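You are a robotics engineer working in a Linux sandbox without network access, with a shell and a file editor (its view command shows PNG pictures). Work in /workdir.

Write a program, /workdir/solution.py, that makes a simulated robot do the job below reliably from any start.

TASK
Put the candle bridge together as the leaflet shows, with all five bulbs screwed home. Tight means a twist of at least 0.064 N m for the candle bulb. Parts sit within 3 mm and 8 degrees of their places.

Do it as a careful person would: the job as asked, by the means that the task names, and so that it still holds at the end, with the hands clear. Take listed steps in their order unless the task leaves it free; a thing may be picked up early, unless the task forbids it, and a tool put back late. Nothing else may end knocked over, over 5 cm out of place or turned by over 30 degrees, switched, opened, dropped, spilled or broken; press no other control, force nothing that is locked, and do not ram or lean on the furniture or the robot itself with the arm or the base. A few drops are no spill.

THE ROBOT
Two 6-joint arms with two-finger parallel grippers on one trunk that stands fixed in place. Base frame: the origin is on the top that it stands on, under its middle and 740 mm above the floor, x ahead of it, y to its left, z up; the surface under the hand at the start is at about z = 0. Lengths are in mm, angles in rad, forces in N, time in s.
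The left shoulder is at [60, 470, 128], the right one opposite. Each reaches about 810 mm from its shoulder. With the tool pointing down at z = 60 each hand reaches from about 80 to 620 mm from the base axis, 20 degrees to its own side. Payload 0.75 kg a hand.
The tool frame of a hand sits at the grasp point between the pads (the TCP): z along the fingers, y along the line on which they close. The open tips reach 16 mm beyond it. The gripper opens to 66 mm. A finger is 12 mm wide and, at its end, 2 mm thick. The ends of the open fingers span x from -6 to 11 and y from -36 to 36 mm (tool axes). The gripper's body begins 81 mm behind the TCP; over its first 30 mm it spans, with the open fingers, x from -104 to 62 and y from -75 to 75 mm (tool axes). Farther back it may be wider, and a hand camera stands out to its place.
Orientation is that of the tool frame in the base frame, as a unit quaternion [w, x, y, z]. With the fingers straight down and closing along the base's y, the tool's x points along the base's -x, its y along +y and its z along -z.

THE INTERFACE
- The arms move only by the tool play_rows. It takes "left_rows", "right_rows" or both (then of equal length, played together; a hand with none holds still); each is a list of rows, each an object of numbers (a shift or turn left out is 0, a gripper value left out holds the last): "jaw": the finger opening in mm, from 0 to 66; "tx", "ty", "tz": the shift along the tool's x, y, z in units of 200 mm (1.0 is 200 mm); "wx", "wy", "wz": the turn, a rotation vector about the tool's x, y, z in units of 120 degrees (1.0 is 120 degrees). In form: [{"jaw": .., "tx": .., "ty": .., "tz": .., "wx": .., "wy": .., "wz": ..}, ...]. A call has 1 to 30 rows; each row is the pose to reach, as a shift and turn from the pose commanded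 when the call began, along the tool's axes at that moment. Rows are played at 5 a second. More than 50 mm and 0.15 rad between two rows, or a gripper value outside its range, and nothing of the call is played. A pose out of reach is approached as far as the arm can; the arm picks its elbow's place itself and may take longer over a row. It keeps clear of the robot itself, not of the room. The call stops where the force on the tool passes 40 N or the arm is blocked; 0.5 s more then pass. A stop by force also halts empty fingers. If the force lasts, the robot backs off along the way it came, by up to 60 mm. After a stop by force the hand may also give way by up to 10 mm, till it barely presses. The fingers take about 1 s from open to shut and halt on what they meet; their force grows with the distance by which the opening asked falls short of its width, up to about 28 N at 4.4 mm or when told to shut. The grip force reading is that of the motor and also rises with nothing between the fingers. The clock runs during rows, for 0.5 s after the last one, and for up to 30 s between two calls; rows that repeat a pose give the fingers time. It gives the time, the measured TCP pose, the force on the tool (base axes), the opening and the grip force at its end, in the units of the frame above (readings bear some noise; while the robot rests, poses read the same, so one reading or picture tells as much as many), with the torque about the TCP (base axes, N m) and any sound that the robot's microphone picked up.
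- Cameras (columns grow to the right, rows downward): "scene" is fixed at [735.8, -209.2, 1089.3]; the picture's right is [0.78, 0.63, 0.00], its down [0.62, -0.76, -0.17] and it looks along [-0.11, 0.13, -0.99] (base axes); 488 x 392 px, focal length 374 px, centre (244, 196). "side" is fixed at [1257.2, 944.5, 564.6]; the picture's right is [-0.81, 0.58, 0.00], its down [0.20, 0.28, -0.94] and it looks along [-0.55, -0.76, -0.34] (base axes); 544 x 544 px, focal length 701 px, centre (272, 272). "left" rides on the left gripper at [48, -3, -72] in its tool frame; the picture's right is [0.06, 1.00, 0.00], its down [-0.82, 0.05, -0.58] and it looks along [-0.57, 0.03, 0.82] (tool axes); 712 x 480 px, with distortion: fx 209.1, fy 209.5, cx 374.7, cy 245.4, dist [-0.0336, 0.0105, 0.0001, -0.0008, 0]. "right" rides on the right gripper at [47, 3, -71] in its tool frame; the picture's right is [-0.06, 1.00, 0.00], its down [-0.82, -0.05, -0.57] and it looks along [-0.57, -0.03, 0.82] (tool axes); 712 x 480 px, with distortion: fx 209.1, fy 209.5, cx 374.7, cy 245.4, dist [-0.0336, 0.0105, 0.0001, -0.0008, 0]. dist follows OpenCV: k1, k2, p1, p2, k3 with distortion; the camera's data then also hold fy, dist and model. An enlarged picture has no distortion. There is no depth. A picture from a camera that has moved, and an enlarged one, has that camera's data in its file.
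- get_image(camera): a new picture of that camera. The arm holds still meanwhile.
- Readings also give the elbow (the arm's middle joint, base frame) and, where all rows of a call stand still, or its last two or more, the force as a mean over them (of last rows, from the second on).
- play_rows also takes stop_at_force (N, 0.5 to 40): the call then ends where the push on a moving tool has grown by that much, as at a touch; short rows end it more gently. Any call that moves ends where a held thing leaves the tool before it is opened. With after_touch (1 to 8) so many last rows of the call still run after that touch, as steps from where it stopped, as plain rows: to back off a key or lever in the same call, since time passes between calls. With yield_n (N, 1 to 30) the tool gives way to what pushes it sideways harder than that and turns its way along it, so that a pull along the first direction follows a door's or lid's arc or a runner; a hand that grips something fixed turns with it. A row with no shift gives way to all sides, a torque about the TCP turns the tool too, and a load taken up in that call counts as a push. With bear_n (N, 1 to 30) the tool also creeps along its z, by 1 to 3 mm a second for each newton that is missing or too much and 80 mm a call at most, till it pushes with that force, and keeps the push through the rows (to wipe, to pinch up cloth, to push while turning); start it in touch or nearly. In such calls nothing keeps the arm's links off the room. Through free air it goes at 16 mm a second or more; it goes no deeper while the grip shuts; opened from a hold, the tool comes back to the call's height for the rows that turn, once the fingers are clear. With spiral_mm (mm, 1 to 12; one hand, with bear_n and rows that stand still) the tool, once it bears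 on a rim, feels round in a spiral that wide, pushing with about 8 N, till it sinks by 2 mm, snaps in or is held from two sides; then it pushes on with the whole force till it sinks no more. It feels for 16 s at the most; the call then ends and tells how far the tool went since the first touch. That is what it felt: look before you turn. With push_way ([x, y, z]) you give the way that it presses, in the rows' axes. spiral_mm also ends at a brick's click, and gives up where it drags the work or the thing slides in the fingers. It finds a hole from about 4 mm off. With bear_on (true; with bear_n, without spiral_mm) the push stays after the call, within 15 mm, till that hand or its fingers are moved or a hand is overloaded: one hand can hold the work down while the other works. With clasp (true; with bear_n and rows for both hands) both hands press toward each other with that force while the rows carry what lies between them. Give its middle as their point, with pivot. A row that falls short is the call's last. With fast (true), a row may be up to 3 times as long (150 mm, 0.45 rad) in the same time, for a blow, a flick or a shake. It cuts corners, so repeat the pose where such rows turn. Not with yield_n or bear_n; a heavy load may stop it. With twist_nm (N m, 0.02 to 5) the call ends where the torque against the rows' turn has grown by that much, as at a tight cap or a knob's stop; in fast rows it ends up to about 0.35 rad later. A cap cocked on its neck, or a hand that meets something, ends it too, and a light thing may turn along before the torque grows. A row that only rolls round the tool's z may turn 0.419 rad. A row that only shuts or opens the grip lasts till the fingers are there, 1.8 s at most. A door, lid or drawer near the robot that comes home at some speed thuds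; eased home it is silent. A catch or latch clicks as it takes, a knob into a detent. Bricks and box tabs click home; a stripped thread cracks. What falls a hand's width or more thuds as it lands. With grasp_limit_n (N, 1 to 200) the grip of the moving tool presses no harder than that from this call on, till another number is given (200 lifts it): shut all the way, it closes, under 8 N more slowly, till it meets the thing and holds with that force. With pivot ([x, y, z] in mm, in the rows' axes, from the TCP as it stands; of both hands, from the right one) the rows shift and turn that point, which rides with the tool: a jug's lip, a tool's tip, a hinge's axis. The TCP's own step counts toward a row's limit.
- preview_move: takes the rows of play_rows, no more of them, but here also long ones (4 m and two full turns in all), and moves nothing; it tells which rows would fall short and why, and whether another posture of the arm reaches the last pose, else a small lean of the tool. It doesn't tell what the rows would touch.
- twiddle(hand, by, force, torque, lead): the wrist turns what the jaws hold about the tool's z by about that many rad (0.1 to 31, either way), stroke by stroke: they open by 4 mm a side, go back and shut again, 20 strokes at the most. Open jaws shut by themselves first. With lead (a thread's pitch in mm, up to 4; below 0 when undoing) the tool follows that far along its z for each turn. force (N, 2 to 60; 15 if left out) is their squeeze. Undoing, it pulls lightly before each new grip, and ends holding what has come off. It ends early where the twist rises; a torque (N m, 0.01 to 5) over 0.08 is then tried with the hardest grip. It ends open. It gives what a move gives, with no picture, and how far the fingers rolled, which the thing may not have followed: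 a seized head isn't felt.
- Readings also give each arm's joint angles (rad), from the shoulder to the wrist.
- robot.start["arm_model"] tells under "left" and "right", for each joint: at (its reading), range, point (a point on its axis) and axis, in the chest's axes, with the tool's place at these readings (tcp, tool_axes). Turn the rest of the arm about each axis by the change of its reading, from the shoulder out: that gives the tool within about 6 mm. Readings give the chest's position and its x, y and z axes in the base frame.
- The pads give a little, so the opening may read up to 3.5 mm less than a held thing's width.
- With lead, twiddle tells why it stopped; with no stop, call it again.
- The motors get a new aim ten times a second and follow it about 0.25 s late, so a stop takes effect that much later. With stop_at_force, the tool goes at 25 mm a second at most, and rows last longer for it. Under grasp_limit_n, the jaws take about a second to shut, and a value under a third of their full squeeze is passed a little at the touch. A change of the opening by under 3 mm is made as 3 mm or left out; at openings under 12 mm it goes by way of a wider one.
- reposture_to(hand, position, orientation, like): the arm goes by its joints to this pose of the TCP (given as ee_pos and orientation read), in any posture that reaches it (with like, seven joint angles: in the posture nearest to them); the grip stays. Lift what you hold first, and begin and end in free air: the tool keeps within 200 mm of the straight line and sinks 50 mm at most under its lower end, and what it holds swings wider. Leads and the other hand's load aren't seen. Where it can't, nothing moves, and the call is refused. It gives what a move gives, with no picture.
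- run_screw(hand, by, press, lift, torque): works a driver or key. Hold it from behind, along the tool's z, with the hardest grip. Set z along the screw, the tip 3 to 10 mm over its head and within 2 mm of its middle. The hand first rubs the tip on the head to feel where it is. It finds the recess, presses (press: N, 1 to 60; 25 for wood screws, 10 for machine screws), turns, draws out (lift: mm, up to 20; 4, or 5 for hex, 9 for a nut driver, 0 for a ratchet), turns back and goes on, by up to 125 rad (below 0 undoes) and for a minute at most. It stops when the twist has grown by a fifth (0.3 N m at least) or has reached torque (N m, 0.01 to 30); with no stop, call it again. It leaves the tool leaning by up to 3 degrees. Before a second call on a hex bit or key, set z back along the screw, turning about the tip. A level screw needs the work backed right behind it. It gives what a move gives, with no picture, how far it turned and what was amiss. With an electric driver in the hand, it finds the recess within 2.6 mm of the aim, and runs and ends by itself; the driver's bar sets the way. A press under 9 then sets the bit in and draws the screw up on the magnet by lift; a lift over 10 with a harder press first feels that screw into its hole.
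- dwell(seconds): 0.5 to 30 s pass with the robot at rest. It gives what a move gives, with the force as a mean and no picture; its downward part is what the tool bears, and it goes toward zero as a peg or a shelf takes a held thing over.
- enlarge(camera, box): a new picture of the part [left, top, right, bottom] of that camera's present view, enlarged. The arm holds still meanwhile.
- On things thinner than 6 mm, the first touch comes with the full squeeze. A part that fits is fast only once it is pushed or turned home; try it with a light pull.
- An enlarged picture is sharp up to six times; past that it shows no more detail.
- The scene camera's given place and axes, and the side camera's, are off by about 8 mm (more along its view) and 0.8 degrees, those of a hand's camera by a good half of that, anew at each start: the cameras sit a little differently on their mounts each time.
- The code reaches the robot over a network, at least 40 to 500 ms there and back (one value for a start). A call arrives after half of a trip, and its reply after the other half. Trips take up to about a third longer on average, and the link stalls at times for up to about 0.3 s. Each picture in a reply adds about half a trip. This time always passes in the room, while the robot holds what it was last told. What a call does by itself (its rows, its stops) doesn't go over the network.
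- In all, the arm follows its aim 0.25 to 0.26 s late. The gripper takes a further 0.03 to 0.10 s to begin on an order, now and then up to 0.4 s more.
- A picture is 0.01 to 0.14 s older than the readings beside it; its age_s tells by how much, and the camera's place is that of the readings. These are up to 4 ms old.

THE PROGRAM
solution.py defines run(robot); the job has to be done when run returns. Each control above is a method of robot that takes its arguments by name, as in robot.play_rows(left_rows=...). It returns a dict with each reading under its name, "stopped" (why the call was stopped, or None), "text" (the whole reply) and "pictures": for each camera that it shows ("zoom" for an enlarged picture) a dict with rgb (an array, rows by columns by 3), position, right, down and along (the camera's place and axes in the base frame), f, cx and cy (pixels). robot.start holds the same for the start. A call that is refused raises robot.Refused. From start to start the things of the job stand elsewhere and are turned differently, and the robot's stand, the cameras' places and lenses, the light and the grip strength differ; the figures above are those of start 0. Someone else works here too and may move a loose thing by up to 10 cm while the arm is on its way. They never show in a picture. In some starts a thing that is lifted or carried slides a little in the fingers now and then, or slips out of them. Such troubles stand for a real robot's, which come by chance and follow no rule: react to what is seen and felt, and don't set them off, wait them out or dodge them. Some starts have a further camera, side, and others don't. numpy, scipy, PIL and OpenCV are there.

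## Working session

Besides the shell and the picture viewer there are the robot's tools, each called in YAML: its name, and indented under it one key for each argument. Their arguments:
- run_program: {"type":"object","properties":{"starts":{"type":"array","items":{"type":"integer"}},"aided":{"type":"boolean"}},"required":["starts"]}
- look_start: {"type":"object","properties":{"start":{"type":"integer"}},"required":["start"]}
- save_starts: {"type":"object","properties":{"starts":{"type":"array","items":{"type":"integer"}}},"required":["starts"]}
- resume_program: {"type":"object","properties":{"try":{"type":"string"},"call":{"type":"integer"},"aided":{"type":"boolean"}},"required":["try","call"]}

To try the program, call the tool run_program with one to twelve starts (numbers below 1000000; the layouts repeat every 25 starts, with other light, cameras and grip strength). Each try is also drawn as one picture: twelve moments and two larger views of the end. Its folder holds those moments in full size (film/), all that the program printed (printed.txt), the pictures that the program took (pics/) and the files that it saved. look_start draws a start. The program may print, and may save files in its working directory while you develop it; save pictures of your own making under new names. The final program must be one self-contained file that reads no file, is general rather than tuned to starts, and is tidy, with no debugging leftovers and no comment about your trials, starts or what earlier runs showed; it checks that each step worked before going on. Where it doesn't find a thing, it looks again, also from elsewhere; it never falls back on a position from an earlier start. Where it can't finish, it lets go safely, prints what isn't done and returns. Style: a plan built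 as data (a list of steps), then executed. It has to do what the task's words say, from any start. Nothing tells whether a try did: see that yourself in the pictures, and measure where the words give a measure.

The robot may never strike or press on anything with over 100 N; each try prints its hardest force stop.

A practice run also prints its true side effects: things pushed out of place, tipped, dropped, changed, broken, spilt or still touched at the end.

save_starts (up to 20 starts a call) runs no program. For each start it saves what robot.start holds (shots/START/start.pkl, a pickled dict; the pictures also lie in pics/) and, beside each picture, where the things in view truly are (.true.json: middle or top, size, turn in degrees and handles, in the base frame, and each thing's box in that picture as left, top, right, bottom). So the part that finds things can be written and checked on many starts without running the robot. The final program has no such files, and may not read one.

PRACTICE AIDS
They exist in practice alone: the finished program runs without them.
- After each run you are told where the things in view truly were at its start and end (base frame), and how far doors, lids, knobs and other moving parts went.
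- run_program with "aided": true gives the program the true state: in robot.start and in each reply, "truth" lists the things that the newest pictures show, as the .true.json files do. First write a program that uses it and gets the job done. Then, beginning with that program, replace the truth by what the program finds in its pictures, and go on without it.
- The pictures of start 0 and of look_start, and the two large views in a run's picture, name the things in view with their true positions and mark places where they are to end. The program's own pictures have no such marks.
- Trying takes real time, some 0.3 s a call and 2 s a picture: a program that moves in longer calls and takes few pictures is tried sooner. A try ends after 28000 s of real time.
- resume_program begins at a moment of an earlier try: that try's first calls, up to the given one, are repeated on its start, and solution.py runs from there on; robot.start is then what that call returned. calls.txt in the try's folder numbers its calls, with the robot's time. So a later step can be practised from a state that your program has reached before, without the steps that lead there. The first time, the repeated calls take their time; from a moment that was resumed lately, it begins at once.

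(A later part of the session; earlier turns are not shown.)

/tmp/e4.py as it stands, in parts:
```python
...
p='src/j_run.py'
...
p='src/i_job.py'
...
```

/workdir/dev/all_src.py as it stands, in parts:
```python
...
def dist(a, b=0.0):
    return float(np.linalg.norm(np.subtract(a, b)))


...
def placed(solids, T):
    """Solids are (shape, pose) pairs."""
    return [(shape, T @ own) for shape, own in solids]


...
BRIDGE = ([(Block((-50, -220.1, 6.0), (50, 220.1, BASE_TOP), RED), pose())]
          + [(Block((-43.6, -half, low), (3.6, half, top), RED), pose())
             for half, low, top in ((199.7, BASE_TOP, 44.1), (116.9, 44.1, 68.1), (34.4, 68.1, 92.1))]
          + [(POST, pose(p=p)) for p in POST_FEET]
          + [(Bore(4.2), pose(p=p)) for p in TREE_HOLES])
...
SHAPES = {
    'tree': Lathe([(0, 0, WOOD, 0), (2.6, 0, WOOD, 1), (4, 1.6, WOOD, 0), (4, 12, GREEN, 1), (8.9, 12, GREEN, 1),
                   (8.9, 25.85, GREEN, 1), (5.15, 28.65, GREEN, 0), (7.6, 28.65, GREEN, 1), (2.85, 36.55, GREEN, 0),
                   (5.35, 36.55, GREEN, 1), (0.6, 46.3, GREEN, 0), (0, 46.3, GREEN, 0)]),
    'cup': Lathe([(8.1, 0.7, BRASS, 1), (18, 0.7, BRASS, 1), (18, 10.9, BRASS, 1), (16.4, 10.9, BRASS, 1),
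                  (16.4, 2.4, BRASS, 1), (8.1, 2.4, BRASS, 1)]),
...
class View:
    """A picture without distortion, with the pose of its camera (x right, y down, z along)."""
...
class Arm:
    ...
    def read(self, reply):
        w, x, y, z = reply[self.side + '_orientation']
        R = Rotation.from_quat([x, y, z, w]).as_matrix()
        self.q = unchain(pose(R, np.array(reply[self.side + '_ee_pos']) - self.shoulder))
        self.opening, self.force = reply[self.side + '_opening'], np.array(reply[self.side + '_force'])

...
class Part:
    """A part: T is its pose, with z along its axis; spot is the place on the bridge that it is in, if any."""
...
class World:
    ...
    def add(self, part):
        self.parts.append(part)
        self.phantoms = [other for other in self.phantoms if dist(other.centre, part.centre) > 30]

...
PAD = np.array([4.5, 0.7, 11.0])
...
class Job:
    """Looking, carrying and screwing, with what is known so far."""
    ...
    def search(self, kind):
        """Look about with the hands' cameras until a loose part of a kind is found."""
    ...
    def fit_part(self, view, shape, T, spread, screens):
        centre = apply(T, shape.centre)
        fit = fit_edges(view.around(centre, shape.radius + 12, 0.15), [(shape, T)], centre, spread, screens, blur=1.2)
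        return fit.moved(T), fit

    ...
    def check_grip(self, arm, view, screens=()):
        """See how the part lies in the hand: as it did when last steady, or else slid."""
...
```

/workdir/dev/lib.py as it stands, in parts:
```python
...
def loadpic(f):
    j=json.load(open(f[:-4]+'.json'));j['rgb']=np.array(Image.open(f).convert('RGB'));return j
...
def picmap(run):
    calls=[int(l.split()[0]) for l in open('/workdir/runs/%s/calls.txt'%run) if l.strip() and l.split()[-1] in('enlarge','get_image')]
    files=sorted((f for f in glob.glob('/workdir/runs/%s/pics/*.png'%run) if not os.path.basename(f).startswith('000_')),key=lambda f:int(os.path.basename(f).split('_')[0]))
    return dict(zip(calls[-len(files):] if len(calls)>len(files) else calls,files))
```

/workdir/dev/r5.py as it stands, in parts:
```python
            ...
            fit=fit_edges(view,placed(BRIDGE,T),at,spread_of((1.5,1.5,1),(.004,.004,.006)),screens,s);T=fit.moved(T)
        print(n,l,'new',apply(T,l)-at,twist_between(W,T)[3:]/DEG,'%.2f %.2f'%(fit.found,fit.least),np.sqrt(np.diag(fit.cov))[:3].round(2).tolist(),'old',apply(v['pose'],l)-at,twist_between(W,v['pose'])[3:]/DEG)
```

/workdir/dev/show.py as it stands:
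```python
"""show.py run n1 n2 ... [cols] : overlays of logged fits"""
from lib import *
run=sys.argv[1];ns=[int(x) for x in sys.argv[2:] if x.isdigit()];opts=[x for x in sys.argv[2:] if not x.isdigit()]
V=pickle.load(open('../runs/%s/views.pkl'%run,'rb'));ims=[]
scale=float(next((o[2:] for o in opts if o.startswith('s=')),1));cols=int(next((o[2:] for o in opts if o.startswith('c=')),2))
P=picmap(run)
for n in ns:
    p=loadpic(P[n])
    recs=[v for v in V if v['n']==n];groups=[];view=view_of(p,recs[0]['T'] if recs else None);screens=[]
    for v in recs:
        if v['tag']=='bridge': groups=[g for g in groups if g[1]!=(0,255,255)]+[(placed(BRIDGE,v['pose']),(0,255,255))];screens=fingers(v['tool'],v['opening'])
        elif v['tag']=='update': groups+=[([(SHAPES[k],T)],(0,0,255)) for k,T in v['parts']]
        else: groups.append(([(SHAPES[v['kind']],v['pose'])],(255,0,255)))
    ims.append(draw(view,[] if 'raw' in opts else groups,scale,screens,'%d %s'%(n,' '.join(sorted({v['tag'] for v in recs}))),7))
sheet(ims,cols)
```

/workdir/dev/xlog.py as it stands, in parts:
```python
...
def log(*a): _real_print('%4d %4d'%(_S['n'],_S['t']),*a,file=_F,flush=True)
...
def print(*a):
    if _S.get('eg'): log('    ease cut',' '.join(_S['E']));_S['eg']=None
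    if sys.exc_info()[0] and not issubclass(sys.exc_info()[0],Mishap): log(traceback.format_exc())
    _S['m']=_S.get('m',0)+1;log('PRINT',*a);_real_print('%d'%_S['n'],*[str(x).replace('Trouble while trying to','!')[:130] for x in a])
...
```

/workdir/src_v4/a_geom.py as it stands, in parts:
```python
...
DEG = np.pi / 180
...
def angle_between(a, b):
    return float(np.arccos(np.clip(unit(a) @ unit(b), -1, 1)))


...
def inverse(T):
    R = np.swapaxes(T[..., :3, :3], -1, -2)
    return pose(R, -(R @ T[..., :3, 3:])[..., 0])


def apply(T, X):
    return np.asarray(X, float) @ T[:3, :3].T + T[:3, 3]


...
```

```bash
cd /workdir/dev; cat > cg.py <<'E'
from lib import *
import re
def carries(pat):
    out=[]
    for d in sorted(glob.glob('../runs/%s'%pat)):
        if not os.path.exists(d+'/views.pkl'): continue
        run=d.split('/')[-1];P=picmap(run);V=pickle.load(open(d+'/views.pkl','rb'));L=open(d+'/log.txt').read().split('\n')
        takes=[(int(l.split()[0]),l.split()[3],l) for l in L if ' TAKE ' in l]
        grips=[(int(l.split()[0]),float(l.split()[4])) for l in L if '  grip 0 ' in l]
        fits=[l for l in L if ' check_grip ' in l];G=[v for v in V if v['tag']=='check_grip'];assert len(G)==len(fits)
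        B=[v for v in V if v['tag']=='bridge'];cur={}
        for v,l in zip(G,fits):
            t=max(x for x in takes if x[0]<v['n']);v['found']=float(re.search(r' f([\d.]+)',l)[1]);v['file']=P[v['n']];v['line']=l
            c=cur.setdefault(t[0],dict(run=run,n=t[0],side=t[1],kind=v['kind'],line=t[2],views=[]))
            c['opening']=max(g for g in grips if g[0]<v['n'])[1] if not c['views'] else c['opening']
            c['views'].append(v)
        for c in cur.values():
            side=c['side'];bs=[b for b in B if b['n']>takes[0][0] and max(x for x in takes if x[0]<b['n'])[1]==side and any(g['n']==b['n'] for g in G)]
            b=min(bs,key=lambda b:abs(b['n']-c['n']));c['mount']=inverse(b['tool'])@b['T']
            for v in c['views']:
                v['tool']=v['T']@inverse(c['mount']);bb=[b for b in B if b['n']<=v['n']];v['bridge']=bb[-1]['pose']
            out.append(c)
    return out
def getview(v):
    return View(loadpic(v['file'])['rgb'],v['f'],v['middle'],v['T'],v['balance'])
if __name__=='__main__':
    C=carries('03[12]_*');pickle.dump(C,open('carries.pkl','wb'));print(len(C),sum(len(c['views']) for c in C))
    for kind in SHAPES:
      for side in('left','right'):
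        R=[]
        for c in C:
            if c['kind']==kind and c['side']==side:
                v=c['views'][0];G=inverse(v['tool'])@v['pose'];G0=inverse(v['tool'])@v['prior']
                if abs(G[1,2])<.5:
                    h=apply(inverse(G),PAD)[2];R.append([apply(G,(0,0,h))[1],G[1,2]/DEG,apply(G0,(0,0,h))[1],G0[1,2]/DEG,v['found'],*(apply(G,(0,0,h))-apply(G0,(0,0,h)))[[0,2]],angle_between(G[[0,2],2].tolist()+[0],G0[[0,2],2].tolist()+[0])/DEG])
        R=np.array(R);print(kind,side,len(R),'\n mean',R.mean(0),'\n sd  ',R.std(0),'\n max ',np.abs(R).max(0))
      f=np.array([v['found'] for c in C if c['kind']==kind for v in c['views']]);print(' found pct',np.percentile(f,[1,3,10,30,50,90]))
E
python3 cg.py; sed -n 1,140p ../src/a_geom.py
```

```text
509 2315
tree left 93 
 mean [-0.1  -0.16  0.65  0.05  0.73  0.21  0.2   0.63] 
 sd   [0.56 0.67 0.78 0.35 0.06 0.98 0.8  1.81] 
 max  [ 1.02  2.24  3.32  1.03  0.86  2.11  2.7  17.72]
tree right 51 
 mean [ 0.02 -0.19  0.19  0.23  0.64  0.38 -0.09  0.58] 
 sd   [0.67 0.68 0.85 0.43 0.05 0.81 0.63 0.39] 
 max  [1.14 2.81 1.99 1.48 0.82 2.03 1.59 1.46]
 found pct [0.51 0.53 0.56 0.62 0.69 0.78]
cup left 16 
 mean [ 0.02  0.04  0.88 -0.    0.76 -0.1  -0.07  0.37] 
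 sd   [0.51 0.3  1.25 0.31 0.04 0.99 0.37 0.2 ] 
 max  [0.82 0.48 4.19 0.69 0.82 2.04 0.83 0.74]
cup right 108 
 mean [ 0.08  0.16  0.73  0.01  0.78 -0.09 -0.05  0.58] 
 sd   [0.63 0.5  0.81 0.33 0.03 0.88 0.62 1.19] 
 max  [1.11 2.66 3.31 1.05 0.84 3.48 2.71 8.63]
 found pct [0.68 0.7  0.72 0.75 0.76 0.81]
sleeve left 6 
 mean [ 0.07  0.05 -0.03  0.01  0.8   0.27 -0.02  0.3 ] 
 sd   [0.5  0.38 0.74 0.58 0.02 0.72 0.8  0.17] 
 max  [0.72 0.71 0.97 0.77 0.84 1.42 1.5  0.59]
sleeve right 107 
 mean [ 0.09 -0.03  0.44 -0.02  0.76 -0.34  0.19  0.7 ] 
 sd   [0.65 0.44 0.83 0.33 0.06 0.98 0.99 1.27] 
 max  [1.07 1.32 2.45 1.21 0.87 4.23 3.41 6.73]
 found pct [0.44 0.57 0.7  0.75 0.77 0.81]
bulb left 106 
 mean [-0.07 -0.1   0.67  0.    0.74  0.22  0.36  0.91] 
 sd   [0.57 0.54 0.92 0.32 0.05 0.89 0.79 1.1 ] 
 max  [0.93 1.78 3.16 0.96 0.83 2.39 3.64 6.43]
bulb right 19 
 mean [ 0.23  0.08  0.16 -0.19  0.62  0.73  3.57  2.86] 
 sd   [0.49 1.23 0.66 0.33 0.09 1.15 1.23 2.97] 
 max  [ 0.88  3.22  1.58  0.65  0.74  2.57  5.64 11.65]
 found pct [0.48 0.55 0.65 0.7  0.73 0.79]
import itertools
from collections import Counter, namedtuple

import cv2
import numpy as np
from scipy.ndimage import gaussian_filter
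from scipy.spatial import ConvexHull
from scipy.spatial.transform import Rotation

cv2.setNumThreads(1)

# Lengths are in mm and angles in rad; a pose is a 4 x 4 matrix.
UP = np.array([0.0, 0.0, 1.0])
DEG = np.pi / 180


# ---------------------------------------------------------------- geometry

def unit(v):
    v = np.asarray(v, float)
    return v / (np.linalg.norm(v, axis=-1, keepdims=True) + 1e-12)


def dist(a, b=0.0):
    return float(np.linalg.norm(np.subtract(a, b)))


def angle_between(a, b):
    return float(np.arccos(np.clip(unit(a) @ unit(b), -1, 1)))


def turn(vector):
    return cv2.Rodrigues(np.asarray(vector, float).reshape(3, 1))[0]


def turn_vector(R):
    return Rotation.from_matrix(R).as_rotvec()


def rot_about(k, angle):
    """Turns about the k-th axis, for one angle or an array of them."""
    i, j = (k + 1) % 3, (k + 2) % 3
    R = np.zeros(np.shape(angle) + (3, 3))
    R[..., k, k], R[..., i, i], R[..., j, j] = 1, np.cos(angle), np.cos(angle)
    R[..., j, i], R[..., i, j] = np.sin(angle), -np.sin(angle)
    return R


def rot_y(angle):
    return rot_about(1, angle)


def rot_z(angle):
    return rot_about(2, angle)


def pose(R=np.eye(3), p=(0, 0, 0)):
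    T = np.zeros(np.broadcast_shapes(np.shape(R)[:-2], np.shape(p)[:-1]) + (4, 4))
    T[..., :3, :3], T[..., :3, 3], T[..., 3, 3] = R, p, 1
    return T


def inverse(T):
    R = np.swapaxes(T[..., :3, :3], -1, -2)
    return pose(R, -(R @ T[..., :3, 3:])[..., 0])


def apply(T, X):
    return np.asarray(X, float) @ T[:3, :3].T + T[:3, 3]


def shifted(T, by):
    return pose(T[..., :3, :3], T[..., :3, 3] + by)


def nudged(T, twist, about=None):
    """T shifted by twist[:3] and turned by twist[3:] about a point (its own origin if none)."""
    about = T[:3, 3] if about is None else about
    R = turn(twist[3:])
    return pose(R @ T[:3, :3], about + R @ (T[:3, 3] - about) + twist[:3])


def twist_between(A, B):
    turned = turn_vector(B[..., :3, :3] @ np.swapaxes(A[..., :3, :3], -1, -2))
    return np.concatenate([B[..., :3, 3] - A[..., :3, 3], turned], -1)


def axis_pose(p, axis, towards=(1.0, 0.0, 1.3)):
    """Poses at p whose z is the axis and whose x points towards a direction as nearly as it can."""
    z = unit(axis)
    y = unit(np.cross(z, towards) + 1e-9 * np.cross(z, (0.3, 0.9, 0.2)))
    return pose(np.stack([np.cross(y, z), y, z], -1), p)


def turn_onto(a, b):
    """The least rotation vector that takes direction a to direction b."""
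    return unit(np.cross(a, b)) * angle_between(a, b)


# ---------------------------------------------------------------- shapes

RED, BRASS, GREEN, WHITE, GLASS, WOOD, DARK, PLAIN = range(8)


class Block:
    """A box between two corners; its bevelled edges may each show SLACK off their places."""

    SLACK = 0.35

    def __init__(self, low, high, paint, foot_edges=True):
        self.low, self.high = np.array(low, float), np.array(high, float)
        self.paint, self.foot_edges = paint, foot_edges
        self.centre, self.half = (self.low + self.high) / 2, (self.high - self.low) / 2
        self.radius = dist(self.half)
        self.corners = self.centre + self.half * np.array(list(itertools.product((-1, 1), repeat=3)))

    def clearance(self, X):
        d = np.abs(X - self.centre) - self.half
        return np.linalg.norm(np.maximum(d, 0), axis=-1) + np.minimum(d.max(-1), 0)

    def hides(self, eye, X):
        ray = X - eye
        ray = np.where(np.abs(ray) < 1e-9, 1e-9, ray)
        a, b = (self.low + 0.3 - eye) / ray, (self.high - 0.3 - eye) / ray
        enter, leave = np.minimum(a, b).max(1), np.maximum(a, b).min(1)
        return (enter < leave) & (enter < 1) & (leave > 0)

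    def outline(self, eye, step):
        """Points on the edges that face the eye: place, tangent, a direction off the body, paint."""
        out = []
        for k in range(3):
            i, j = (k + 1) % 3, (k + 2) % 3
            n = max(2, int(2 * self.half[k] / step))
            along = ((np.arange(n) + 0.5) / n * 2 - 1) * (self.half[k] - 1)
            for si, sj in itertools.product((-1, 1), repeat=2):
                off = np.zeros(3)
                off[i], off[j] = si, sj
                middle = self.centre + off * self.half
                if (off * (eye - middle)).max() <= 0 or (off[2] < 0 and not self.foot_edges):
                    continue
```

```bash
cd /workdir/dev; cat > cg2.py <<'E'
from cg import *
C=pickle.load(open('carries.pkl','rb'))
def desc(v,G):
    h=apply(inverse(G),PAD);p=apply(G,(0,0,h[2]))
    return 'h%.1f r%.1f y%.1f lean%.1f ay%.1f'%(h[2],np.cross(G[:3,2],PAD-p)[1],p[1],np.degrees(np.arctan2(-G[0,2],-G[2,2])),G[1,2]/DEG)
for c in C:
    Gs=[inverse(v['tool'])@v['pose'] for v in c['views']];f=[v['found'] for v in c['views']]
    jump=max([dist(A[:3,3],B[:3,3]) for A,B in zip(Gs,Gs[1:])]+[0])
    if jump>3 or min(f)<0.52:
        print(c['run'],c['line'][:100],c['opening'])
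        print('      prior',desc(0,inverse(c['views'][0]['tool'])@c['views'][0]['prior']))
        for v,G in list(zip(c['views'],Gs))[:9]: print('    ',v['n'],v['found'],desc(v,G))
E
python3 cg2.py | head -230
```

```text
031_start0   83  170 TAKE right tree [423.1  91.9 144.6] tilt1 h20/55 jaw32 > bridge[ 31 -42] 3.2 cpu11 16.5
      prior h19.0 r0.5 y0.2 lean55.3 ay-0.1
     99 0.63 h18.9 r2.4 y0.9 lean56.2 ay-0.3
     102 0.59 h19.3 r2.1 y1.0 lean56.9 ay-0.1
     104 0.57 h19.3 r2.0 y0.9 lean56.8 ay0.1
     115 0.53 h19.3 r2.2 y0.9 lean56.7 ay0.2
     115 0.53 h19.3 r2.2 y0.9 lean56.8 ay0.2
     119 0.55 h19.3 r2.1 y0.9 lean56.7 ay0.3
     119 0.54 h19.3 r2.1 y0.9 lean56.7 ay0.3
     132 0.5 h19.3 r2.4 y1.1 lean56.9 ay-0.3
     132 0.5 h19.3 r2.4 y1.1 lean57.0 ay-0.3
031_start0  548  908 TAKE right sleeve [ 463.1 -220.6   24.9] tilt58 h48/55r3 jaw35 > bridge[-20 165] 3.2 cpu39 20.5
      prior h47.0 r1.4 y-0.6 lean55.8 ay0.0
     562 0.83 h47.4 r2.6 y1.1 lean55.3 ay0.9
     564 0.76 h47.4 r2.6 y1.1 lean55.0 ay0.9
     566 0.71 h47.2 r3.3 y1.2 lean54.3 ay1.1
     573 0.73 h46.8 r3.7 y1.2 lean59.1 ay0.1
031_start11  775  989 TAKE right bulb [367.2 115.8 134.2] tilt0 h17/35 jaw32 > bridge[ -20 -165] 2.3 cpu54 16.8
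      prior h17.2 r-1.7 y-0.2 lean34.5 ay-0.5
     790 0.48 h21.0 r-2.0 y-0.1 lean22.9 ay0.3
     790 0.45 h19.3 r0.2 y-0.0 lean19.0 ay0.6
     792 0.56 h19.2 r-2.2 y-0.1 lean16.5 ay0.3
     794 0.54 h20.0 r-3.1 y-0.3 lean21.9 ay0.6
     794 0.77 h21.6 r-6.8 y-0.3 lean34.7 ay-0.3
     807 0.68 h21.4 r-6.3 y-0.4 lean36.6 ay-0.6
031_start11 1216 1844 TAKE left bulb [271.9 220.1  28.3] tilt3 h23/24 jaw32 > bridge[-20 165] 2.7 cpu72 16.6
      prior h22.6 r0.5 y0.7 lean24.1 ay-0.2
     1230 0.54 h26.9 r1.1 y-0.8 lean25.0 ay0.0
     1230 0.53 h27.7 r-3.9 y-0.6 lean18.3 ay-0.5
     1232 0.6 h28.9 r-5.5 y-0.7 lean22.3 ay0.2
     1234 0.61 h29.4 r-6.1 y-0.9 lean23.1 ay0.9
     1243 0.59 h29.3 r-5.8 y-0.9 lean22.7 ay0.6
031_start2  309  529 TAKE right tree [445.   -3.8 144.2] tilt1 h24/55 jaw32 > bridge[31 42] 4.5 cpu22 16.3
      prior h23.7 r-0.7 y0.9 lean55.1 ay0.5
     323 0.59 h23.1 r0.2 y-0.6 lean55.7 ay-0.0
     326 0.61 h23.5 r-0.1 y-0.5 lean56.5 ay-0.1
     328 0.57 h23.5 r-0.2 y-0.5 lean56.2 ay0.1
     341 0.5 h23.7 r-1.0 y-0.5 lean56.1 ay0.2
     341 0.5 h23.7 r-1.1 y-0.5 lean56.0 ay0.2
031_start7  266  361 TAKE right tree [422.4 -96.4 167.3] tilt0 h24/55 jaw32 > bridge[31 42] 4.5 cpu24 16.5
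      prior h24.7 r-0.3 y0.9 lean54.9 ay-0.1
     280 0.57 h24.0 r-0.5 y-0.8 lean55.3 ay-0.1
     282 0.59 h24.1 r-0.9 y-0.8 lean55.4 ay-0.4
     284 0.56 h24.1 r-1.2 y-0.8 lean55.8 ay0.1
     292 0.53 h24.1 r-1.0 y-0.8 lean55.6 ay-0.0
     292 0.52 h24.1 r-1.0 y-0.8 lean55.6 ay-0.1
     296 0.54 h24.1 r-1.0 y-0.8 lean55.0 ay0.2
     296 0.54 h24.1 r-1.0 y-0.9 lean54.9 ay0.2
     307 0.49 h24.2 r-1.4 y-0.8 lean54.6 ay-0.0
     307 0.5 h24.2 r-1.5 y-0.8 lean54.5 ay-0.0
031_start8   85  154 TAKE right tree [432.1  -6.4 169. ] tilt0 h20/55 jaw32 > bridge[ 31 -42] 3.3 cpu12 16.4
      prior h18.8 r0.5 y-0.6 lean55.1 ay0.1
     101 0.61 h18.3 r1.4 y0.7 lean55.9 ay0.2
     103 0.57 h18.4 r1.1 y0.8 lean56.8 ay0.3
     105 0.55 h18.3 r1.2 y0.8 lean56.6 ay0.3
     105 0.55 h18.3 r1.2 y0.8 lean56.6 ay0.3
     116 0.52 h18.5 r2.0 y0.9 lean57.5 ay0.2
     116 0.52 h18.5 r2.1 y0.9 lean57.7 ay0.2
     120 0.55 h18.3 r1.1 y0.7 lean56.3 ay0.4
     120 0.54 h18.3 r1.0 y0.7 lean56.3 ay0.4
     131 0.51 h18.4 r1.9 y1.0 lean57.0 ay-0.3
031_start8  192  300 TAKE left tree [545.4 234.1  23.6] tilt0 h20/35 jaw32 > bridge[-20   0] 5.4 cpu17 16.6
      prior h18.7 r0.5 y-0.8 lean34.9 ay0.0
     207 0.69 h18.9 r0.6 y0.4 lean35.3 ay-0.4
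     209 0.75 h20.1 r3.0 y0.3 lean40.6 ay0.1
     211 0.79 h20.1 r3.0 y0.3 lean40.5 ay0.0
     222 0.75 h20.1 r2.9 y0.3 lean40.1 ay0.0
031_start9  120  193 TAKE left tree [463.5 225.4  16.6] tilt69 h24/65 jaw32 > bridge[31 42] 3.4 cpu14 16.5
      prior h24.4 r0.1 y0.6 lean65.1 ay-0.0
     134 0.67 h25.0 r-0.6 y-0.7 lean65.3 ay-1.6
     136 0.62 h25.2 r-0.9 y-0.9 lean67.5 ay-2.1
     138 0.55 h25.2 r-1.0 y-0.6 lean67.3 ay-1.3
     151 0.51 h25.2 r-0.5 y-0.8 lean67.1 ay-1.4
     151 0.52 h25.2 r-0.6 y-0.8 lean67.3 ay-1.4
     155 0.57 h25.2 r-1.0 y-0.6 lean67.5 ay-1.3
     167 0.54 h25.2 r-0.5 y-0.8 lean67.2 ay-1.3
     167 0.54 h25.2 r-0.7 y-0.7 lean67.4 ay-1.3
     171 0.57 h25.2 r-0.9 y-0.7 lean67.2 ay-1.4
031_start9  752  936 TAKE right sleeve [ 310.1 -376.4   30. ] tilt0 h48/12 jaw35 > bridge[-20 -82] 2.0 cpu45 19.9
      prior h47.4 r-0.3 y1.3 lean11.5 ay-0.5
     766 0.8 h47.5 r-0.6 y-0.6 lean12.0 ay-0.4
     768 0.79 h47.9 r-0.7 y-0.6 lean12.2 ay-0.4
     770 0.82 h51.1 r-0.8 y-0.6 lean12.3 ay-0.2
     781 0.8 h51.2 r-0.9 y-0.5 lean12.3 ay-0.1
031_start9  874 1069 TAKE right bulb [421.5 150.  134.3] tilt0 h17/55 jaw32 > bridge[ -20 -165] 2.8 cpu55 16.3
      prior h16.7 r-1.1 y-0.8 lean54.4 ay-0.4
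     889 0.49 h20.3 r-2.7 y-0.2 lean57.4 ay-1.1
     889 0.59 h22.9 r-6.3 y-0.6 lean37.5 ay0.9
     891 0.54 h24.5 r-5.5 y-0.8 lean35.5 ay0.6
     891 0.41 h27.6 r-0.1 y-0.4 lean14.8 ay-1.0
     894 0.71 h20.7 r-7.5 y-0.9 lean51.0 ay-0.0
     896 0.81 h20.6 r-7.5 y-0.6 lean51.9 ay-0.7
     898 0.75 h20.5 r-7.5 y-0.7 lean52.1 ay-0.7
     900 0.77 h20.5 r-7.3 y-0.6 lean51.4 ay-0.6
     913 0.74 h21.1 r-7.1 y-0.7 lean50.5 ay0.0
031_start9  965 1245 TAKE left bulb [503.2 352.1  37.7] tilt0 h23/65 jaw32 > bridge[-20 -82] 4.6 cpu59 16.7
      prior h22.8 r-0.2 y2.8 lean65.5 ay-0.0
     980 0.64 h23.4 r-0.9 y-0.4 lean68.4 ay-0.4
     982 0.7 h23.3 r0.8 y-0.7 lean66.7 ay-1.3
     984 0.72 h23.5 r1.0 y-0.8 lean66.3 ay-0.8
     986 0.68 h23.6 r0.7 y-0.8 lean66.6 ay-1.1
     988 0.71 h23.8 r1.1 y-0.8 lean66.7 ay-0.6
     999 0.72 h24.0 r1.9 y-0.8 lean68.1 ay-0.5
     1003 0.73 h23.6 r0.4 y-0.7 lean66.7 ay-0.6
     1018 0.7 h24.0 r1.6 y-0.7 lean72.2 ay-0.5
032_start103  596 1029 TAKE right sleeve [ 640.2 -260.3   42. ] tilt0 h48/45 jaw35 > bridge[-20  82] 2.4 cpu50 20.0
      prior h46.7 r-0.1 y0.3 lean45.1 ay-0.2
     611 0.66 h42.5 r-2.1 y-0.5 lean50.5 ay-0.4
     613 0.68 h39.8 r-1.3 y-0.7 lean49.0 ay-0.9
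     615 0.74 h35.5 r-2.9 y-0.6 lean46.4 ay-0.9
     626 0.62 h31.2 r-2.6 y-0.7 lean44.0 ay-0.4
     630 0.68 h27.7 r-2.2 y-1.0 lean41.8 ay-1.0
     642 0.53 h23.2 r-5.2 y-1.1 lean39.1 ay0.4
     642 0.63 h23.2 r-1.6 y-1.5 lean39.2 ay-1.9
     646 0.65 h19.3 r-2.6 y-1.4 lean36.8 ay-1.7
     662 0.55 h16.4 r-0.9 y-1.7 lean35.0 ay-3.5
032_start103  916 1517 TAKE left bulb [324.3 261.3  28. ] tilt0 h17/55 jaw32 > bridge[ -20 -165] 2.9 cpu70 16.5
      prior h16.0 r-0.0 y1.3 lean55.5 ay-0.3
     932 0.66 h16.9 r-1.5 y-0.4 lean50.3 ay-0.5
     934 0.71 h17.6 r0.2 y-0.5 lean55.3 ay-0.6
     936 0.67 h17.5 r0.8 y-0.5 lean54.9 ay-0.4
     947 0.61 h17.4 r1.6 y-0.6 lean54.0 ay0.5
032_start113   82  142 TAKE right tree [448.8  84.5 145.6] tilt0 h20/55 jaw31 > bridge[ 31 -42] 3.4 cpu13 16.6
      prior h17.9 r-0.2 y-0.5 lean54.6 ay0.1
     98 0.58 h18.6 r1.0 y0.6 lean53.6 ay0.7
     101 0.6 h20.5 r0.3 y0.7 lean54.8 ay0.2
     103 0.56 h20.5 r0.3 y0.7 lean55.3 ay0.4
     114 0.54 h20.5 r0.7 y0.7 lean56.3 ay0.5
     114 0.55 h20.5 r0.7 y0.7 lean56.2 ay0.5
     118 0.57 h20.6 r0.2 y0.7 lean55.3 ay0.4
     132 0.5 h20.5 r0.4 y1.0 lean55.2 ay-0.5
     132 0.5 h20.6 r0.3 y1.0 lean55.9 ay-0.4
032_start113  631  854 TAKE right sleeve [ 599.4 -377.6   42. ] tilt0 h48/45 jaw35 > bridge[-20  82] 2.5 cpu61 20.0
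      prior h47.1 r0.6 y-0.2 lean45.2 ay0.2
     646 0.51 h43.3 r-1.2 y0.7 lean51.8 ay0.2
     646 0.58 h43.4 r-3.2 y0.6 lean51.8 ay0.1
     648 0.69 h45.8 r-2.4 y0.2 lean51.7 ay-0.8
     650 0.63 h44.6 r-2.1 y0.7 lean51.9 ay0.3
     661 0.75 h48.4 r-0.9 y0.5 lean52.2 ay-0.3
     665 0.72 h48.4 r-0.8 y0.5 lean52.1 ay-0.3
     678 0.78 h48.2 r-1.3 y0.4 lean54.4 ay-0.4
     682 0.75 h48.2 r-1.4 y0.4 lean54.4 ay-0.6
     693 0.75 h48.4 r-1.2 y0.5 lean54.6 ay-0.6
032_start115  588  951 TAKE right sleeve [ 665.1 -377.9   42. ] tilt0 h48/55 jaw35 > bridge[-20 165] 3.0 cpu55 20.1
      prior h47.3 r-0.9 y-0.4 lean54.9 ay-0.0
     601 0.7 h43.6 r-1.1 y0.2 lean54.6 ay-0.4
     603 0.74 h40.6 r-0.8 y0.1 lean52.8 ay-0.5
     605 0.63 h35.5 r-0.5 y0.2 lean50.1 ay-0.3
     610 0.52 h34.3 r-0.0 y0.6 lean49.0 ay0.3
     610 0.74 h47.1 r-1.8 y0.6 lean56.7 ay0.4
032_start115  806 1280 TAKE right bulb [418.4  82.1 157.4] tilt0 h17/45 jaw32 > bridge[ -20 -165] 2.4 cpu76 16.3
      prior h14.1 r-0.5 y0.1 lean44.4 ay-0.4
     820 0.53 h16.8 r-0.8 y0.3 lean39.3 ay-2.4
     820 0.69 h19.5 r-6.2 y0.7 lean43.0 ay-0.5
     822 0.75 h19.7 r-6.4 y0.9 lean43.9 ay-0.6
     824 0.71 h19.4 r-5.7 y0.8 lean43.4 ay-0.5
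     835 0.67 h20.0 r-7.0 y1.0 lean42.5 ay-0.0
     839 0.76 h19.4 r-5.6 y0.8 lean43.4 ay-0.6
     851 0.56 h20.1 r-6.6 y0.9 lean42.3 ay2.0
032_start118   85  163 TAKE right tree [441.4  64.9 145.2] tilt1 h24/55 jaw31 > bridge[ 31 -42] 3.7 cpu14 16.5
      prior h24.3 r0.2 y0.2 lean55.0 ay0.4
     99 0.6 h24.5 r-0.2 y-0.1 lean54.1 ay-0.4
     101 0.64 h24.7 r-0.6 y-0.0 lean55.5 ay-0.7
     103 0.58 h24.6 r-0.6 y-0.0 lean54.7 ay-0.2
     111 0.51 h24.6 r-0.5 y0.1 lean54.0 ay-0.4
     111 0.52 h24.6 r-0.5 y0.1 lean54.1 ay-0.5
032_start118  863 1301 TAKE right bulb [439.4  65.9 156.5] tilt0 h17/45 jaw32 > bridge[ -20 -165] 2.4 cpu79 15.9
      prior h16.2 r-0.5 y1.4 lean44.6 ay0.6
     878 0.52 h18.4 r-0.3 y0.7 lean37.0 ay3.2
     878 0.72 h21.6 r-8.3 y-0.1 lean42.2 ay1.0
     880 0.69 h21.8 r-8.2 y-0.1 lean40.7 ay1.2
     882 0.76 h21.8 r-8.4 y0.2 lean40.5 ay0.7
     892 0.73 h22.0 r-7.9 y0.0 lean39.5 ay0.8
032_start121  178  327 TAKE left tree [429.6 293.7  31.1] tilt0 h24/55 jaw31 > bridge[31 42] 3.9 cpu19 16.6
      prior h24.0 r-0.1 y0.7 lean55.1 ay-0.2
     194 0.68 h25.2 r1.2 y-0.9 lean55.0 ay-0.7
     196 0.7 h25.0 r1.7 y-0.9 lean54.2 ay-0.6
     198 0.72 h25.0 r1.4 y-0.9 lean54.3 ay-0.6
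     209 0.71 h24.9 r1.5 y-0.8 lean53.9 ay-0.4
     213 0.69 h25.0 r1.3 y-0.9 lean54.3 ay-0.4
     228 0.59 h25.0 r0.7 y-0.9 lean63.4 ay0.1
     232 0.59 h25.1 r0.8 y-0.8 lean64.0 ay0.2
     246 0.56 h25.6 r1.7 y-1.0 lean66.5 ay-0.1
     250 0.57 h25.1 r0.9 y-0.8 lean64.0 ay0.3
032_start121 1058 1751 TAKE right bulb [437.4  63.5 157.5] tilt0 h17/45 jaw32 > bridge[ -20 -165] 2.4 cpu87 16.5
      prior h14.9 r0.4 y-0.1 lean44.6 ay0.5
     1073 0.54 h18.3 r-0.6 y-0.3 lean40.3 ay1.5
     1073 0.54 h24.2 r-4.5 y-0.7 lean21.9 ay1.4
     1075 0.62 h22.6 r-4.3 y-0.9 lean20.6 ay0.4
     1077 0.63 h21.9 r-3.6 y-1.1 lean18.4 ay1.1
     1098 0.6 h22.5 r-2.5 y-0.9 lean26.3 ay0.6
032_start121 1160 1940 TAKE right bulb [432.8  62.9 157.4] tilt0 h17/45 jaw32 > bridge[ -20 -165] 2.4 cpu105 16.5
      prior h14.4 r-1.3 y-0.2 lean45.4 ay0.0
     1176 0.55 h17.8 r-1.0 y-0.3 lean41.7 ay1.5
     1178 0.6 h18.3 r-2.5 y-0.4 lean41.6 ay1.3
     1180 0.68 h19.7 r-6.0 y-1.0 lean45.7 ay-0.2
     1193 0.65 h23.0 r-4.7 y-0.8 lean36.2 ay0.5
032_start121 1291 2224 TAKE right bulb [427.8  60.9 157.7] tilt0 h17/45 jaw32 > bridge[-20 -82] 2.3 cpu116 16.4
      prior h16.7 r-0.5 y0.1 lean44.7 ay-0.4
     1306 0.55 h19.8 r-0.8 y-0.1 lean41.3 ay0.9
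     1308 0.54 h19.5 r0.0 y0.3 lean40.9 ay0.7
     1308 0.59 h17.0 r4.8 y0.9 lean37.3 ay2.0
     1310 0.55 h17.3 r2.5 y0.2 lean35.3 ay3.1
     1310 0.45 h28.6 r7.3 y0.7 lean48.2 ay-1.4
     1320 0.46 h25.3 r7.5 y0.8 lean45.3 ay-4.2
     1320 0.45 h24.9 r10.2 y0.9 lean51.2 ay-3.1
```

```bash
cd /workdir/dev; python3 show.py 032_start103 611 613 615 626 642 662 c=3 2>&1 | tail -3
```

```text
(no output)
```

View /workdir/m.png

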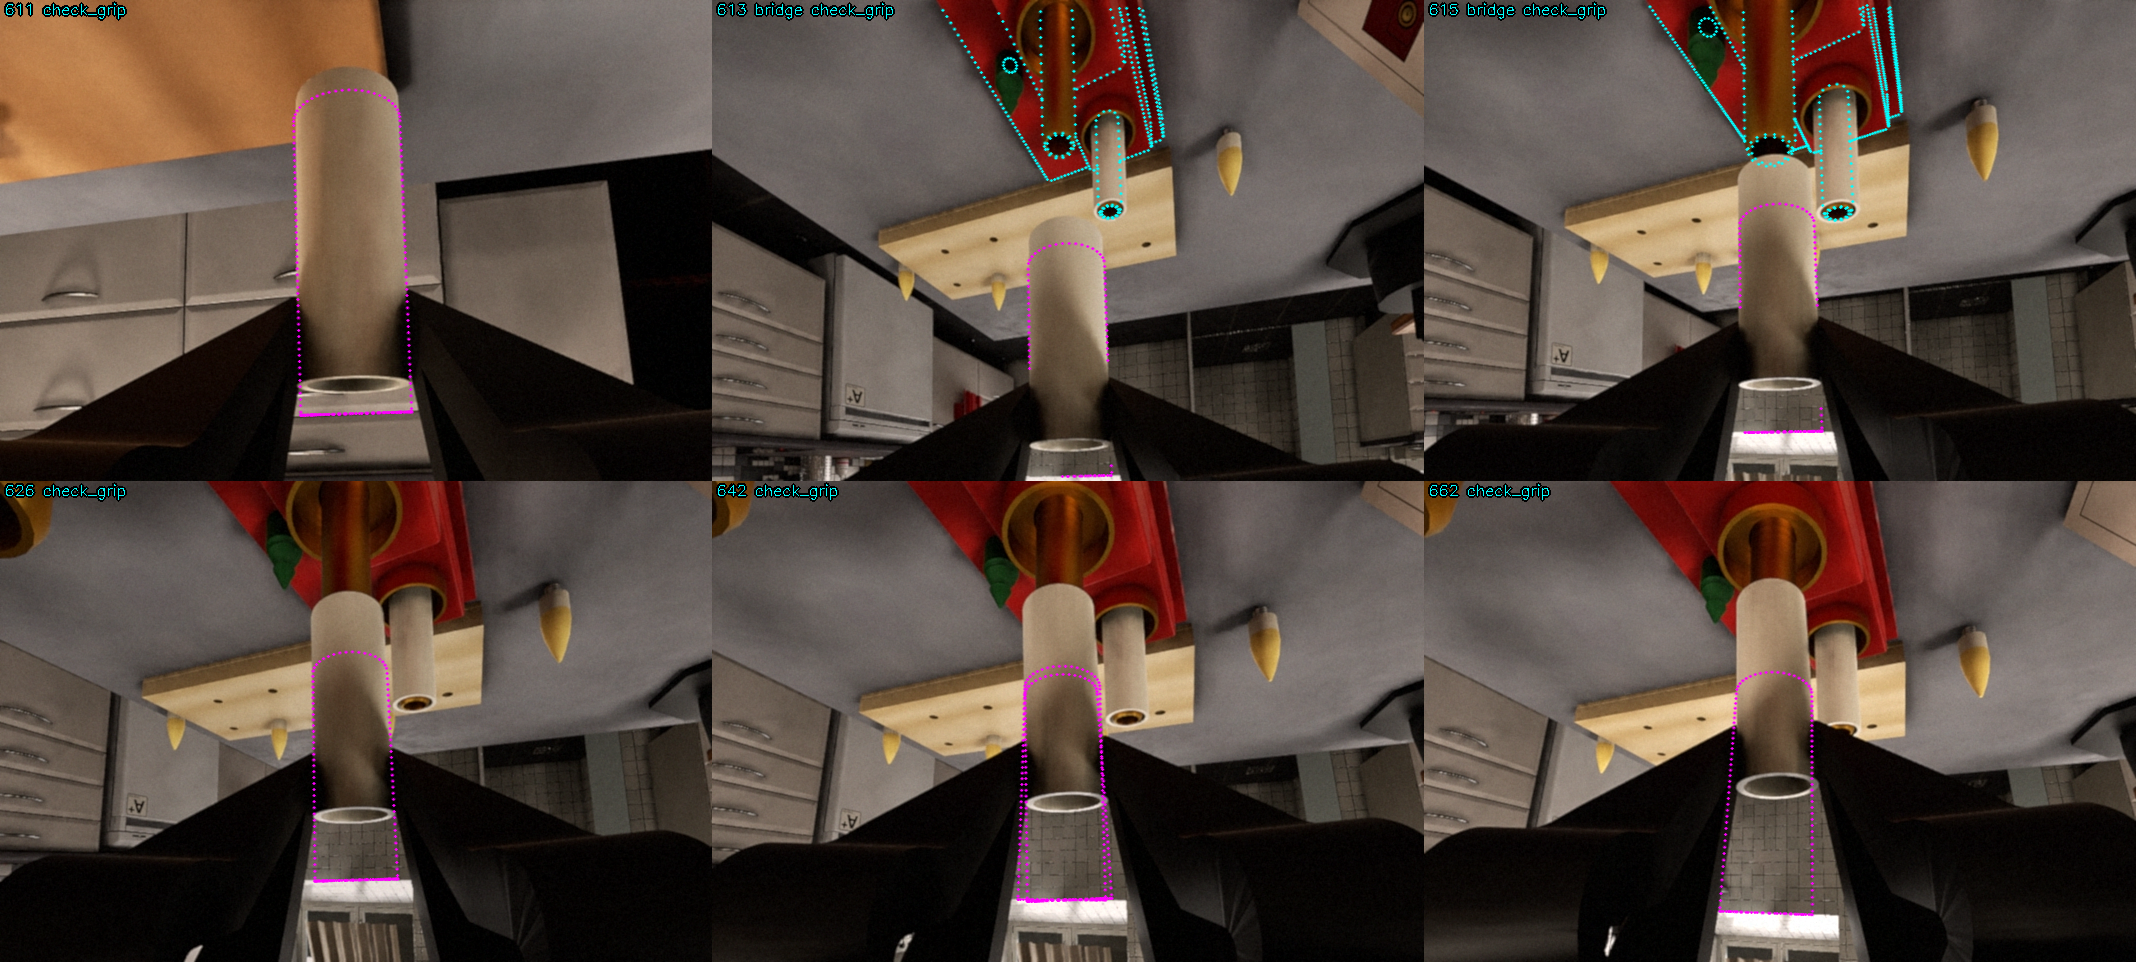

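```bash
cd /workdir/dev; sed -n 140,305p ../src/a_geom.py; cat ed.py
```

```text
                    continue
                row = np.zeros((n, 10))
                row[:, :3], row[:, 3 + k], row[:, 6:9], row[:, 9] = middle, 1, off, self.paint
                row[:, k] += along
                out.append(row)
        return np.vstack(out)


class Lathe:
    """A turned body; the profile runs anticlockwise in (radius, height): (r, h, paint to the next, crease)."""

    CELL, RIM, SLACK = 0.25, 30.0, 0.06

    def __init__(self, profile):
        self.profile = np.array(profile, float)
        rh = self.profile[:, :2]
        self.run = np.roll(rh, -1, 0) - rh
        self.normal = unit(np.c_[self.run[:, 1], -self.run[:, 0]])
        self.r, self.bottom, self.top = rh[:, 0].max(), rh[:, 1].min(), rh[:, 1].max()
        self.centre = np.array([0, 0, (self.bottom + self.top) / 2])
        self.radius = float(np.hypot(self.r, (self.top - self.bottom) / 2))
        ring = np.exp(1j * np.arange(12) * np.pi / 6)
        self.corners = np.array([(r * z.real, r * z.imag, h) for r, h in rh for z in ring])
        grid = np.stack(np.meshgrid(np.arange(0, self.r + self.RIM, self.CELL),
                                    np.arange(self.bottom - self.RIM, self.top + self.RIM, self.CELL),
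                                    indexing='ij'), -1)
        gap, inside = np.full(grid.shape[:2], np.inf), np.zeros(grid.shape[:2], bool)
        for a, run in zip(rh, self.run):
            if a[0] == 0 and run[0] == 0:
                continue
            d = grid - a
            t = np.clip(d @ run / (run @ run), 0, 1)
            gap = np.minimum(gap, np.linalg.norm(d - t[..., None] * run, axis=-1))
            if run[1]:
                spans = (d[..., 1] >= 0) != (d[..., 1] >= run[1])
                inside ^= spans & (d[..., 0] < d[..., 1] * run[0] / run[1])
        self.field = np.where(inside, -gap, gap).astype(np.float32)

    def clearance(self, X):
        i = np.hypot(X[..., 0], X[..., 1]) / self.CELL + 0.5
        j = (X[..., 2] - self.bottom + self.RIM) / self.CELL + 0.5
        rows, cols = self.field.shape
        return self.field[np.minimum(i, rows - 1).astype(int), np.clip(j, 0, cols - 1).astype(int)]

    def hides(self, eye, X):
        length = np.linalg.norm(X - eye, axis=1)
        ray = (X - eye) / length[:, None]
        nearest = ray @ (self.centre - eye)
        chord = self.radius ** 2 - dist(self.centre, eye) ** 2 + nearest ** 2
        hidden = np.zeros(len(X), bool)
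        k = np.nonzero(chord > 0)[0]
        if len(k):
            half = np.sqrt(chord[k])
            start, end = nearest[k] - half, np.minimum(nearest[k] + half, length[k] - 0.5)
            t = start[:, None] + (end - start)[:, None] * np.linspace(0, 1, 40)
            depth = self.clearance(eye + ray[k, None] * t[..., None]).min(1)
            hidden[k] = (depth < -0.3) & (end > start) & (end > 0)
        return hidden

    def outline(self, eye, step):
        """Points on the silhouette and the creases: place, tangent, a direction off the body, paint."""
        reach, bearing = np.hypot(eye[0], eye[1]) + 1e-9, np.arctan2(eye[1], eye[0])
        out = []
        for k, (r, h, paint, crease) in enumerate(self.profile):
            (dr, dh), (nr, nh) = self.run[k], self.normal[k]
            grazing = (nr * r - nh * (eye[2] - h)) / (nr * reach) if nr > 0.05 else 2
            if abs(grazing) < 1:
                n = max(1, int(np.hypot(dr, dh) / step))
                t = (np.arange(n) + 0.5) / n
                for a in bearing + np.arccos(grazing) * np.array([-1, 1]):
                    c, s = np.cos(a), np.sin(a)
                    rest = np.tile([dr * c, dr * s, dh, nr * c, nr * s, nh, paint], (n, 1))
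                    out.append(np.c_[(r + dr * t) * c, (r + dr * t) * s, h + dh * t, rest])
            if r:
                n = max(12, int(2 * np.pi * r / step))
                a = bearing + (np.arange(n) + 0.5) * 2 * np.pi / n
                c, s, one = np.cos(a), np.sin(a), np.ones(n)
                before, after = (m[0] * (reach * np.cos(a - bearing) - r) + m[1] * (eye[2] - h) > 0
                                 for m in (self.normal[k - 1], self.normal[k]))
                mr, mh = self.normal[k - 1] + self.normal[k]
                paints = np.where(after, paint, self.profile[k - 1, 2])
                ring = np.c_[r * c, r * s, h * one, -s, c, 0 * one, mr * c, mr * s, mh * one, paints]
                out.append(ring[before | after if crease else before != after])
        out = np.vstack(out)
        return out[~self.hides(eye, out[:, :3])]

    def skin(self, step):
        """Points spread evenly over the surface: place, normal, paint."""
        out = []
        for (r, h, paint, _), (dr, dh), (nr, nh) in zip(self.profile, self.run, self.normal):
            n = max(1, round(np.hypot(dr, dh) / step))
            for t in (np.arange(n) + 0.5) / n if r or dr else ():
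                m = max(3, round(2 * np.pi * (r + dr * t) * np.hypot(dr, dh) / n / step ** 2))
                a = (np.arange(m) + len(out) * 0.382) * 2 * np.pi / m
                c, s, one = np.cos(a), np.sin(a), np.ones(m)
                out.append(np.c_[(r + dr * t) * c, (r + dr * t) * s, (h + dh * t) * one, nr * c, nr * s, nh * one,
                                 paint * one])
        return np.vstack(out)


class Bore:
    """The mouth of a hole in a level face."""

    SLACK = 0.15

    def __init__(self, r):
        self.r = self.radius = r
        self.centre = np.zeros(3)

    def clearance(self, X):
        return np.full(X.shape[:-1], np.inf)

    def hides(self, eye, X):
        return np.zeros(len(X), bool)

    def outline(self, eye, step):
        n = max(14, int(2 * np.pi * self.r / step))
        a = np.arange(n) * 2 * np.pi / n
        c, s, zero = np.cos(a), np.sin(a), np.zeros(n)
        return np.c_[self.r * c, self.r * s, zero, -s, c, zero, c, s, zero, zero + DARK]


class Hull:
    """The convex hull of some points."""

    def __init__(self, points):
        self.corners = np.array(points, float)
        self.planes = np.unique(ConvexHull(self.corners).equations.round(4), axis=0)
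        self.centre = (self.corners.min(0) + self.corners.max(0)) / 2
        self.radius = np.linalg.norm(self.corners - self.centre, axis=1).max()

    def clearance(self, X):
        return (X @ self.planes[:, :3].T + self.planes[:, 3]).max(-1)

    def hides(self, eye, X):
        start, rate = self.planes[:, :3] @ eye + self.planes[:, 3], (X - eye) @ self.planes[:, :3].T
        t = -start / np.where(np.abs(rate) < 1e-9, 1e-9, rate)
        enter, leave = np.where(rate < 0, t, 0).max(1), np.where(rate >= 0, t, 1).min(1)
        return np.maximum(enter, 0) < np.minimum(leave, 1)


def placed(solids, T):
    """Solids are (shape, pose) pairs."""
    return [(shape, T @ own) for shape, own in solids]


def clearance(solids, X):
    gap = np.full(X.shape[:-1], np.inf)
    for shape, T in solids:
        gap = np.minimum(gap, shape.clearance(apply(inverse(T), X)))
    return gap


def hidden(solids, eye, X):
    out = np.zeros(len(X), bool)
    if not len(X):
        return out
    rays = unit(X - eye)
    for shape, T in solids:
        centre = apply(T, shape.centre) - eye
        k = np.nonzero(~out & (centre @ centre - (rays @ centre) ** 2 < shape.radius ** 2))[0]
        if len(k):
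            back = inverse(T)
            out[k] = shape.hides(apply(back, eye), apply(back, X[k]))
    return out

def sub(path, old, new, count=1):
    s=open(path).read()
    assert old in s, (path, old)
    open(path,'w').write(s.replace(old,new,count))
def between(path,a,b,new):
    s=open(path).read();i=s.index(a);j=s.index(b,i) if b else len(s)
    open(path,'w').write(s[:i]+new+s[j:])
```

```bash
cd /workdir/dev; cat > cg3.py <<'E'
# benchmark of in-hand fits
from cg import *
from multiprocessing import Pool
import types
C=pickle.load(open('carries.pkl','rb'))
def desc(G):
    h=apply(inverse(G),PAD);p=apply(G,(0,0,h[2]))
    return np.array([h[2],np.cross(G[:3,2],PAD-p)[1],p[1],np.degrees(np.arctan2(-G[0,2],-G[2,2])),G[1,2]/DEG])
def one(k):
    c=C[k];job=Job.__new__(Job);arm=types.SimpleNamespace(opening=c['opening']);v=c['views'][0]
    G=inverse(v['tool'])@v['prior']
    if 'centred' in globals(): G=centred(G)
    arm.held=types.SimpleNamespace(part=Part(c['kind'],G),grip=G,steady_grip=G);out=[];seen=set();fs=[]
    def fp(*a,**k):
        T,f=Job.fit_part(job,*a,**k);fs.append((T,f));return T,f
    job.fit_part=fp
    for v in c['views']:
        if v['n'] in seen: continue
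        seen.add(v['n']);arm.tool=v['tool'];fs.clear();t=time.process_time()
        ok=job.check_grip(arm,getview(v),placed(BRIDGE,v['bridge']) if len(seen)>1 else ())
        if len(seen)==1: arm.held.steady_grip=arm.held.grip
        f=min(fs,key=lambda x:dist(x[0],v['tool']@arm.held.grip))[1]
        out.append((v['n'],ok,f.found,f.least,arm.held.grip,time.process_time()-t))
    return out
def report(R,verbose=True):
    n=0
    for c,o in zip(C,R):
        Gs=[x[4] for x in o];jump=max([dist(A[:3,3],B[:3,3]) for A,B in zip(Gs,Gs[1:])]+[0])
        if jump>2.5 or not all(x[1] for x in o):
            n+=1
            if verbose:
                print(c['run'],c['line'][:100],c['opening']);v=c['views'][0]
                print('      prior',desc(inverse(v['tool'])@v['prior']).round(1))
                for x in o[:7]: print('    ',x[0],int(x[1]),'%.2f %.2f'%x[2:4],desc(x[4]).round(1))
    print('bad',n,'time',np.mean([x[5] for o in R for x in o]))
    for kind in SHAPES:
        f=np.array([x[2] for c,o in zip(C,R) if c['kind']==kind for x in o]);j=np.array([dist(a[4][:3,3],b[4][:3,3]) for c,o in zip(C,R) if c['kind']==kind for a,b in zip(o,o[1:])])
        print(kind,'found',np.percentile(f,[0,1,3,10,50,90]),'jump',np.percentile(j,[50,90,97,99,100]))
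if __name__=='__main__':
    with Pool(2) as p: R=p.map(one,range(len(C)),8)
    pickle.dump(R,open('cg_%s.pkl'%sys.argv[1],'wb'));report(R,len(sys.argv)>2)
E
time python3 cg3.py old
```

```text
bad 22 time 0.07303139735176986
tree found [0.48 0.51 0.54 0.57 0.69 0.78] jump [0.26 0.71 1.36 1.99 4.11]
cup found [0.64 0.67 0.7  0.72 0.76 0.81] jump [0.15 0.58 0.84 1.35 2.43]
sleeve found [0.3  0.54 0.63 0.71 0.77 0.81] jump [ 0.24  1.49  3.34  5.34 15.13]
bulb found [0.45 0.55 0.6  0.65 0.73 0.79] jump [0.46 1.46 2.36 3.34 4.28]
real	1m26.409s
user	2m38.000s
sys	0m8.714s
```

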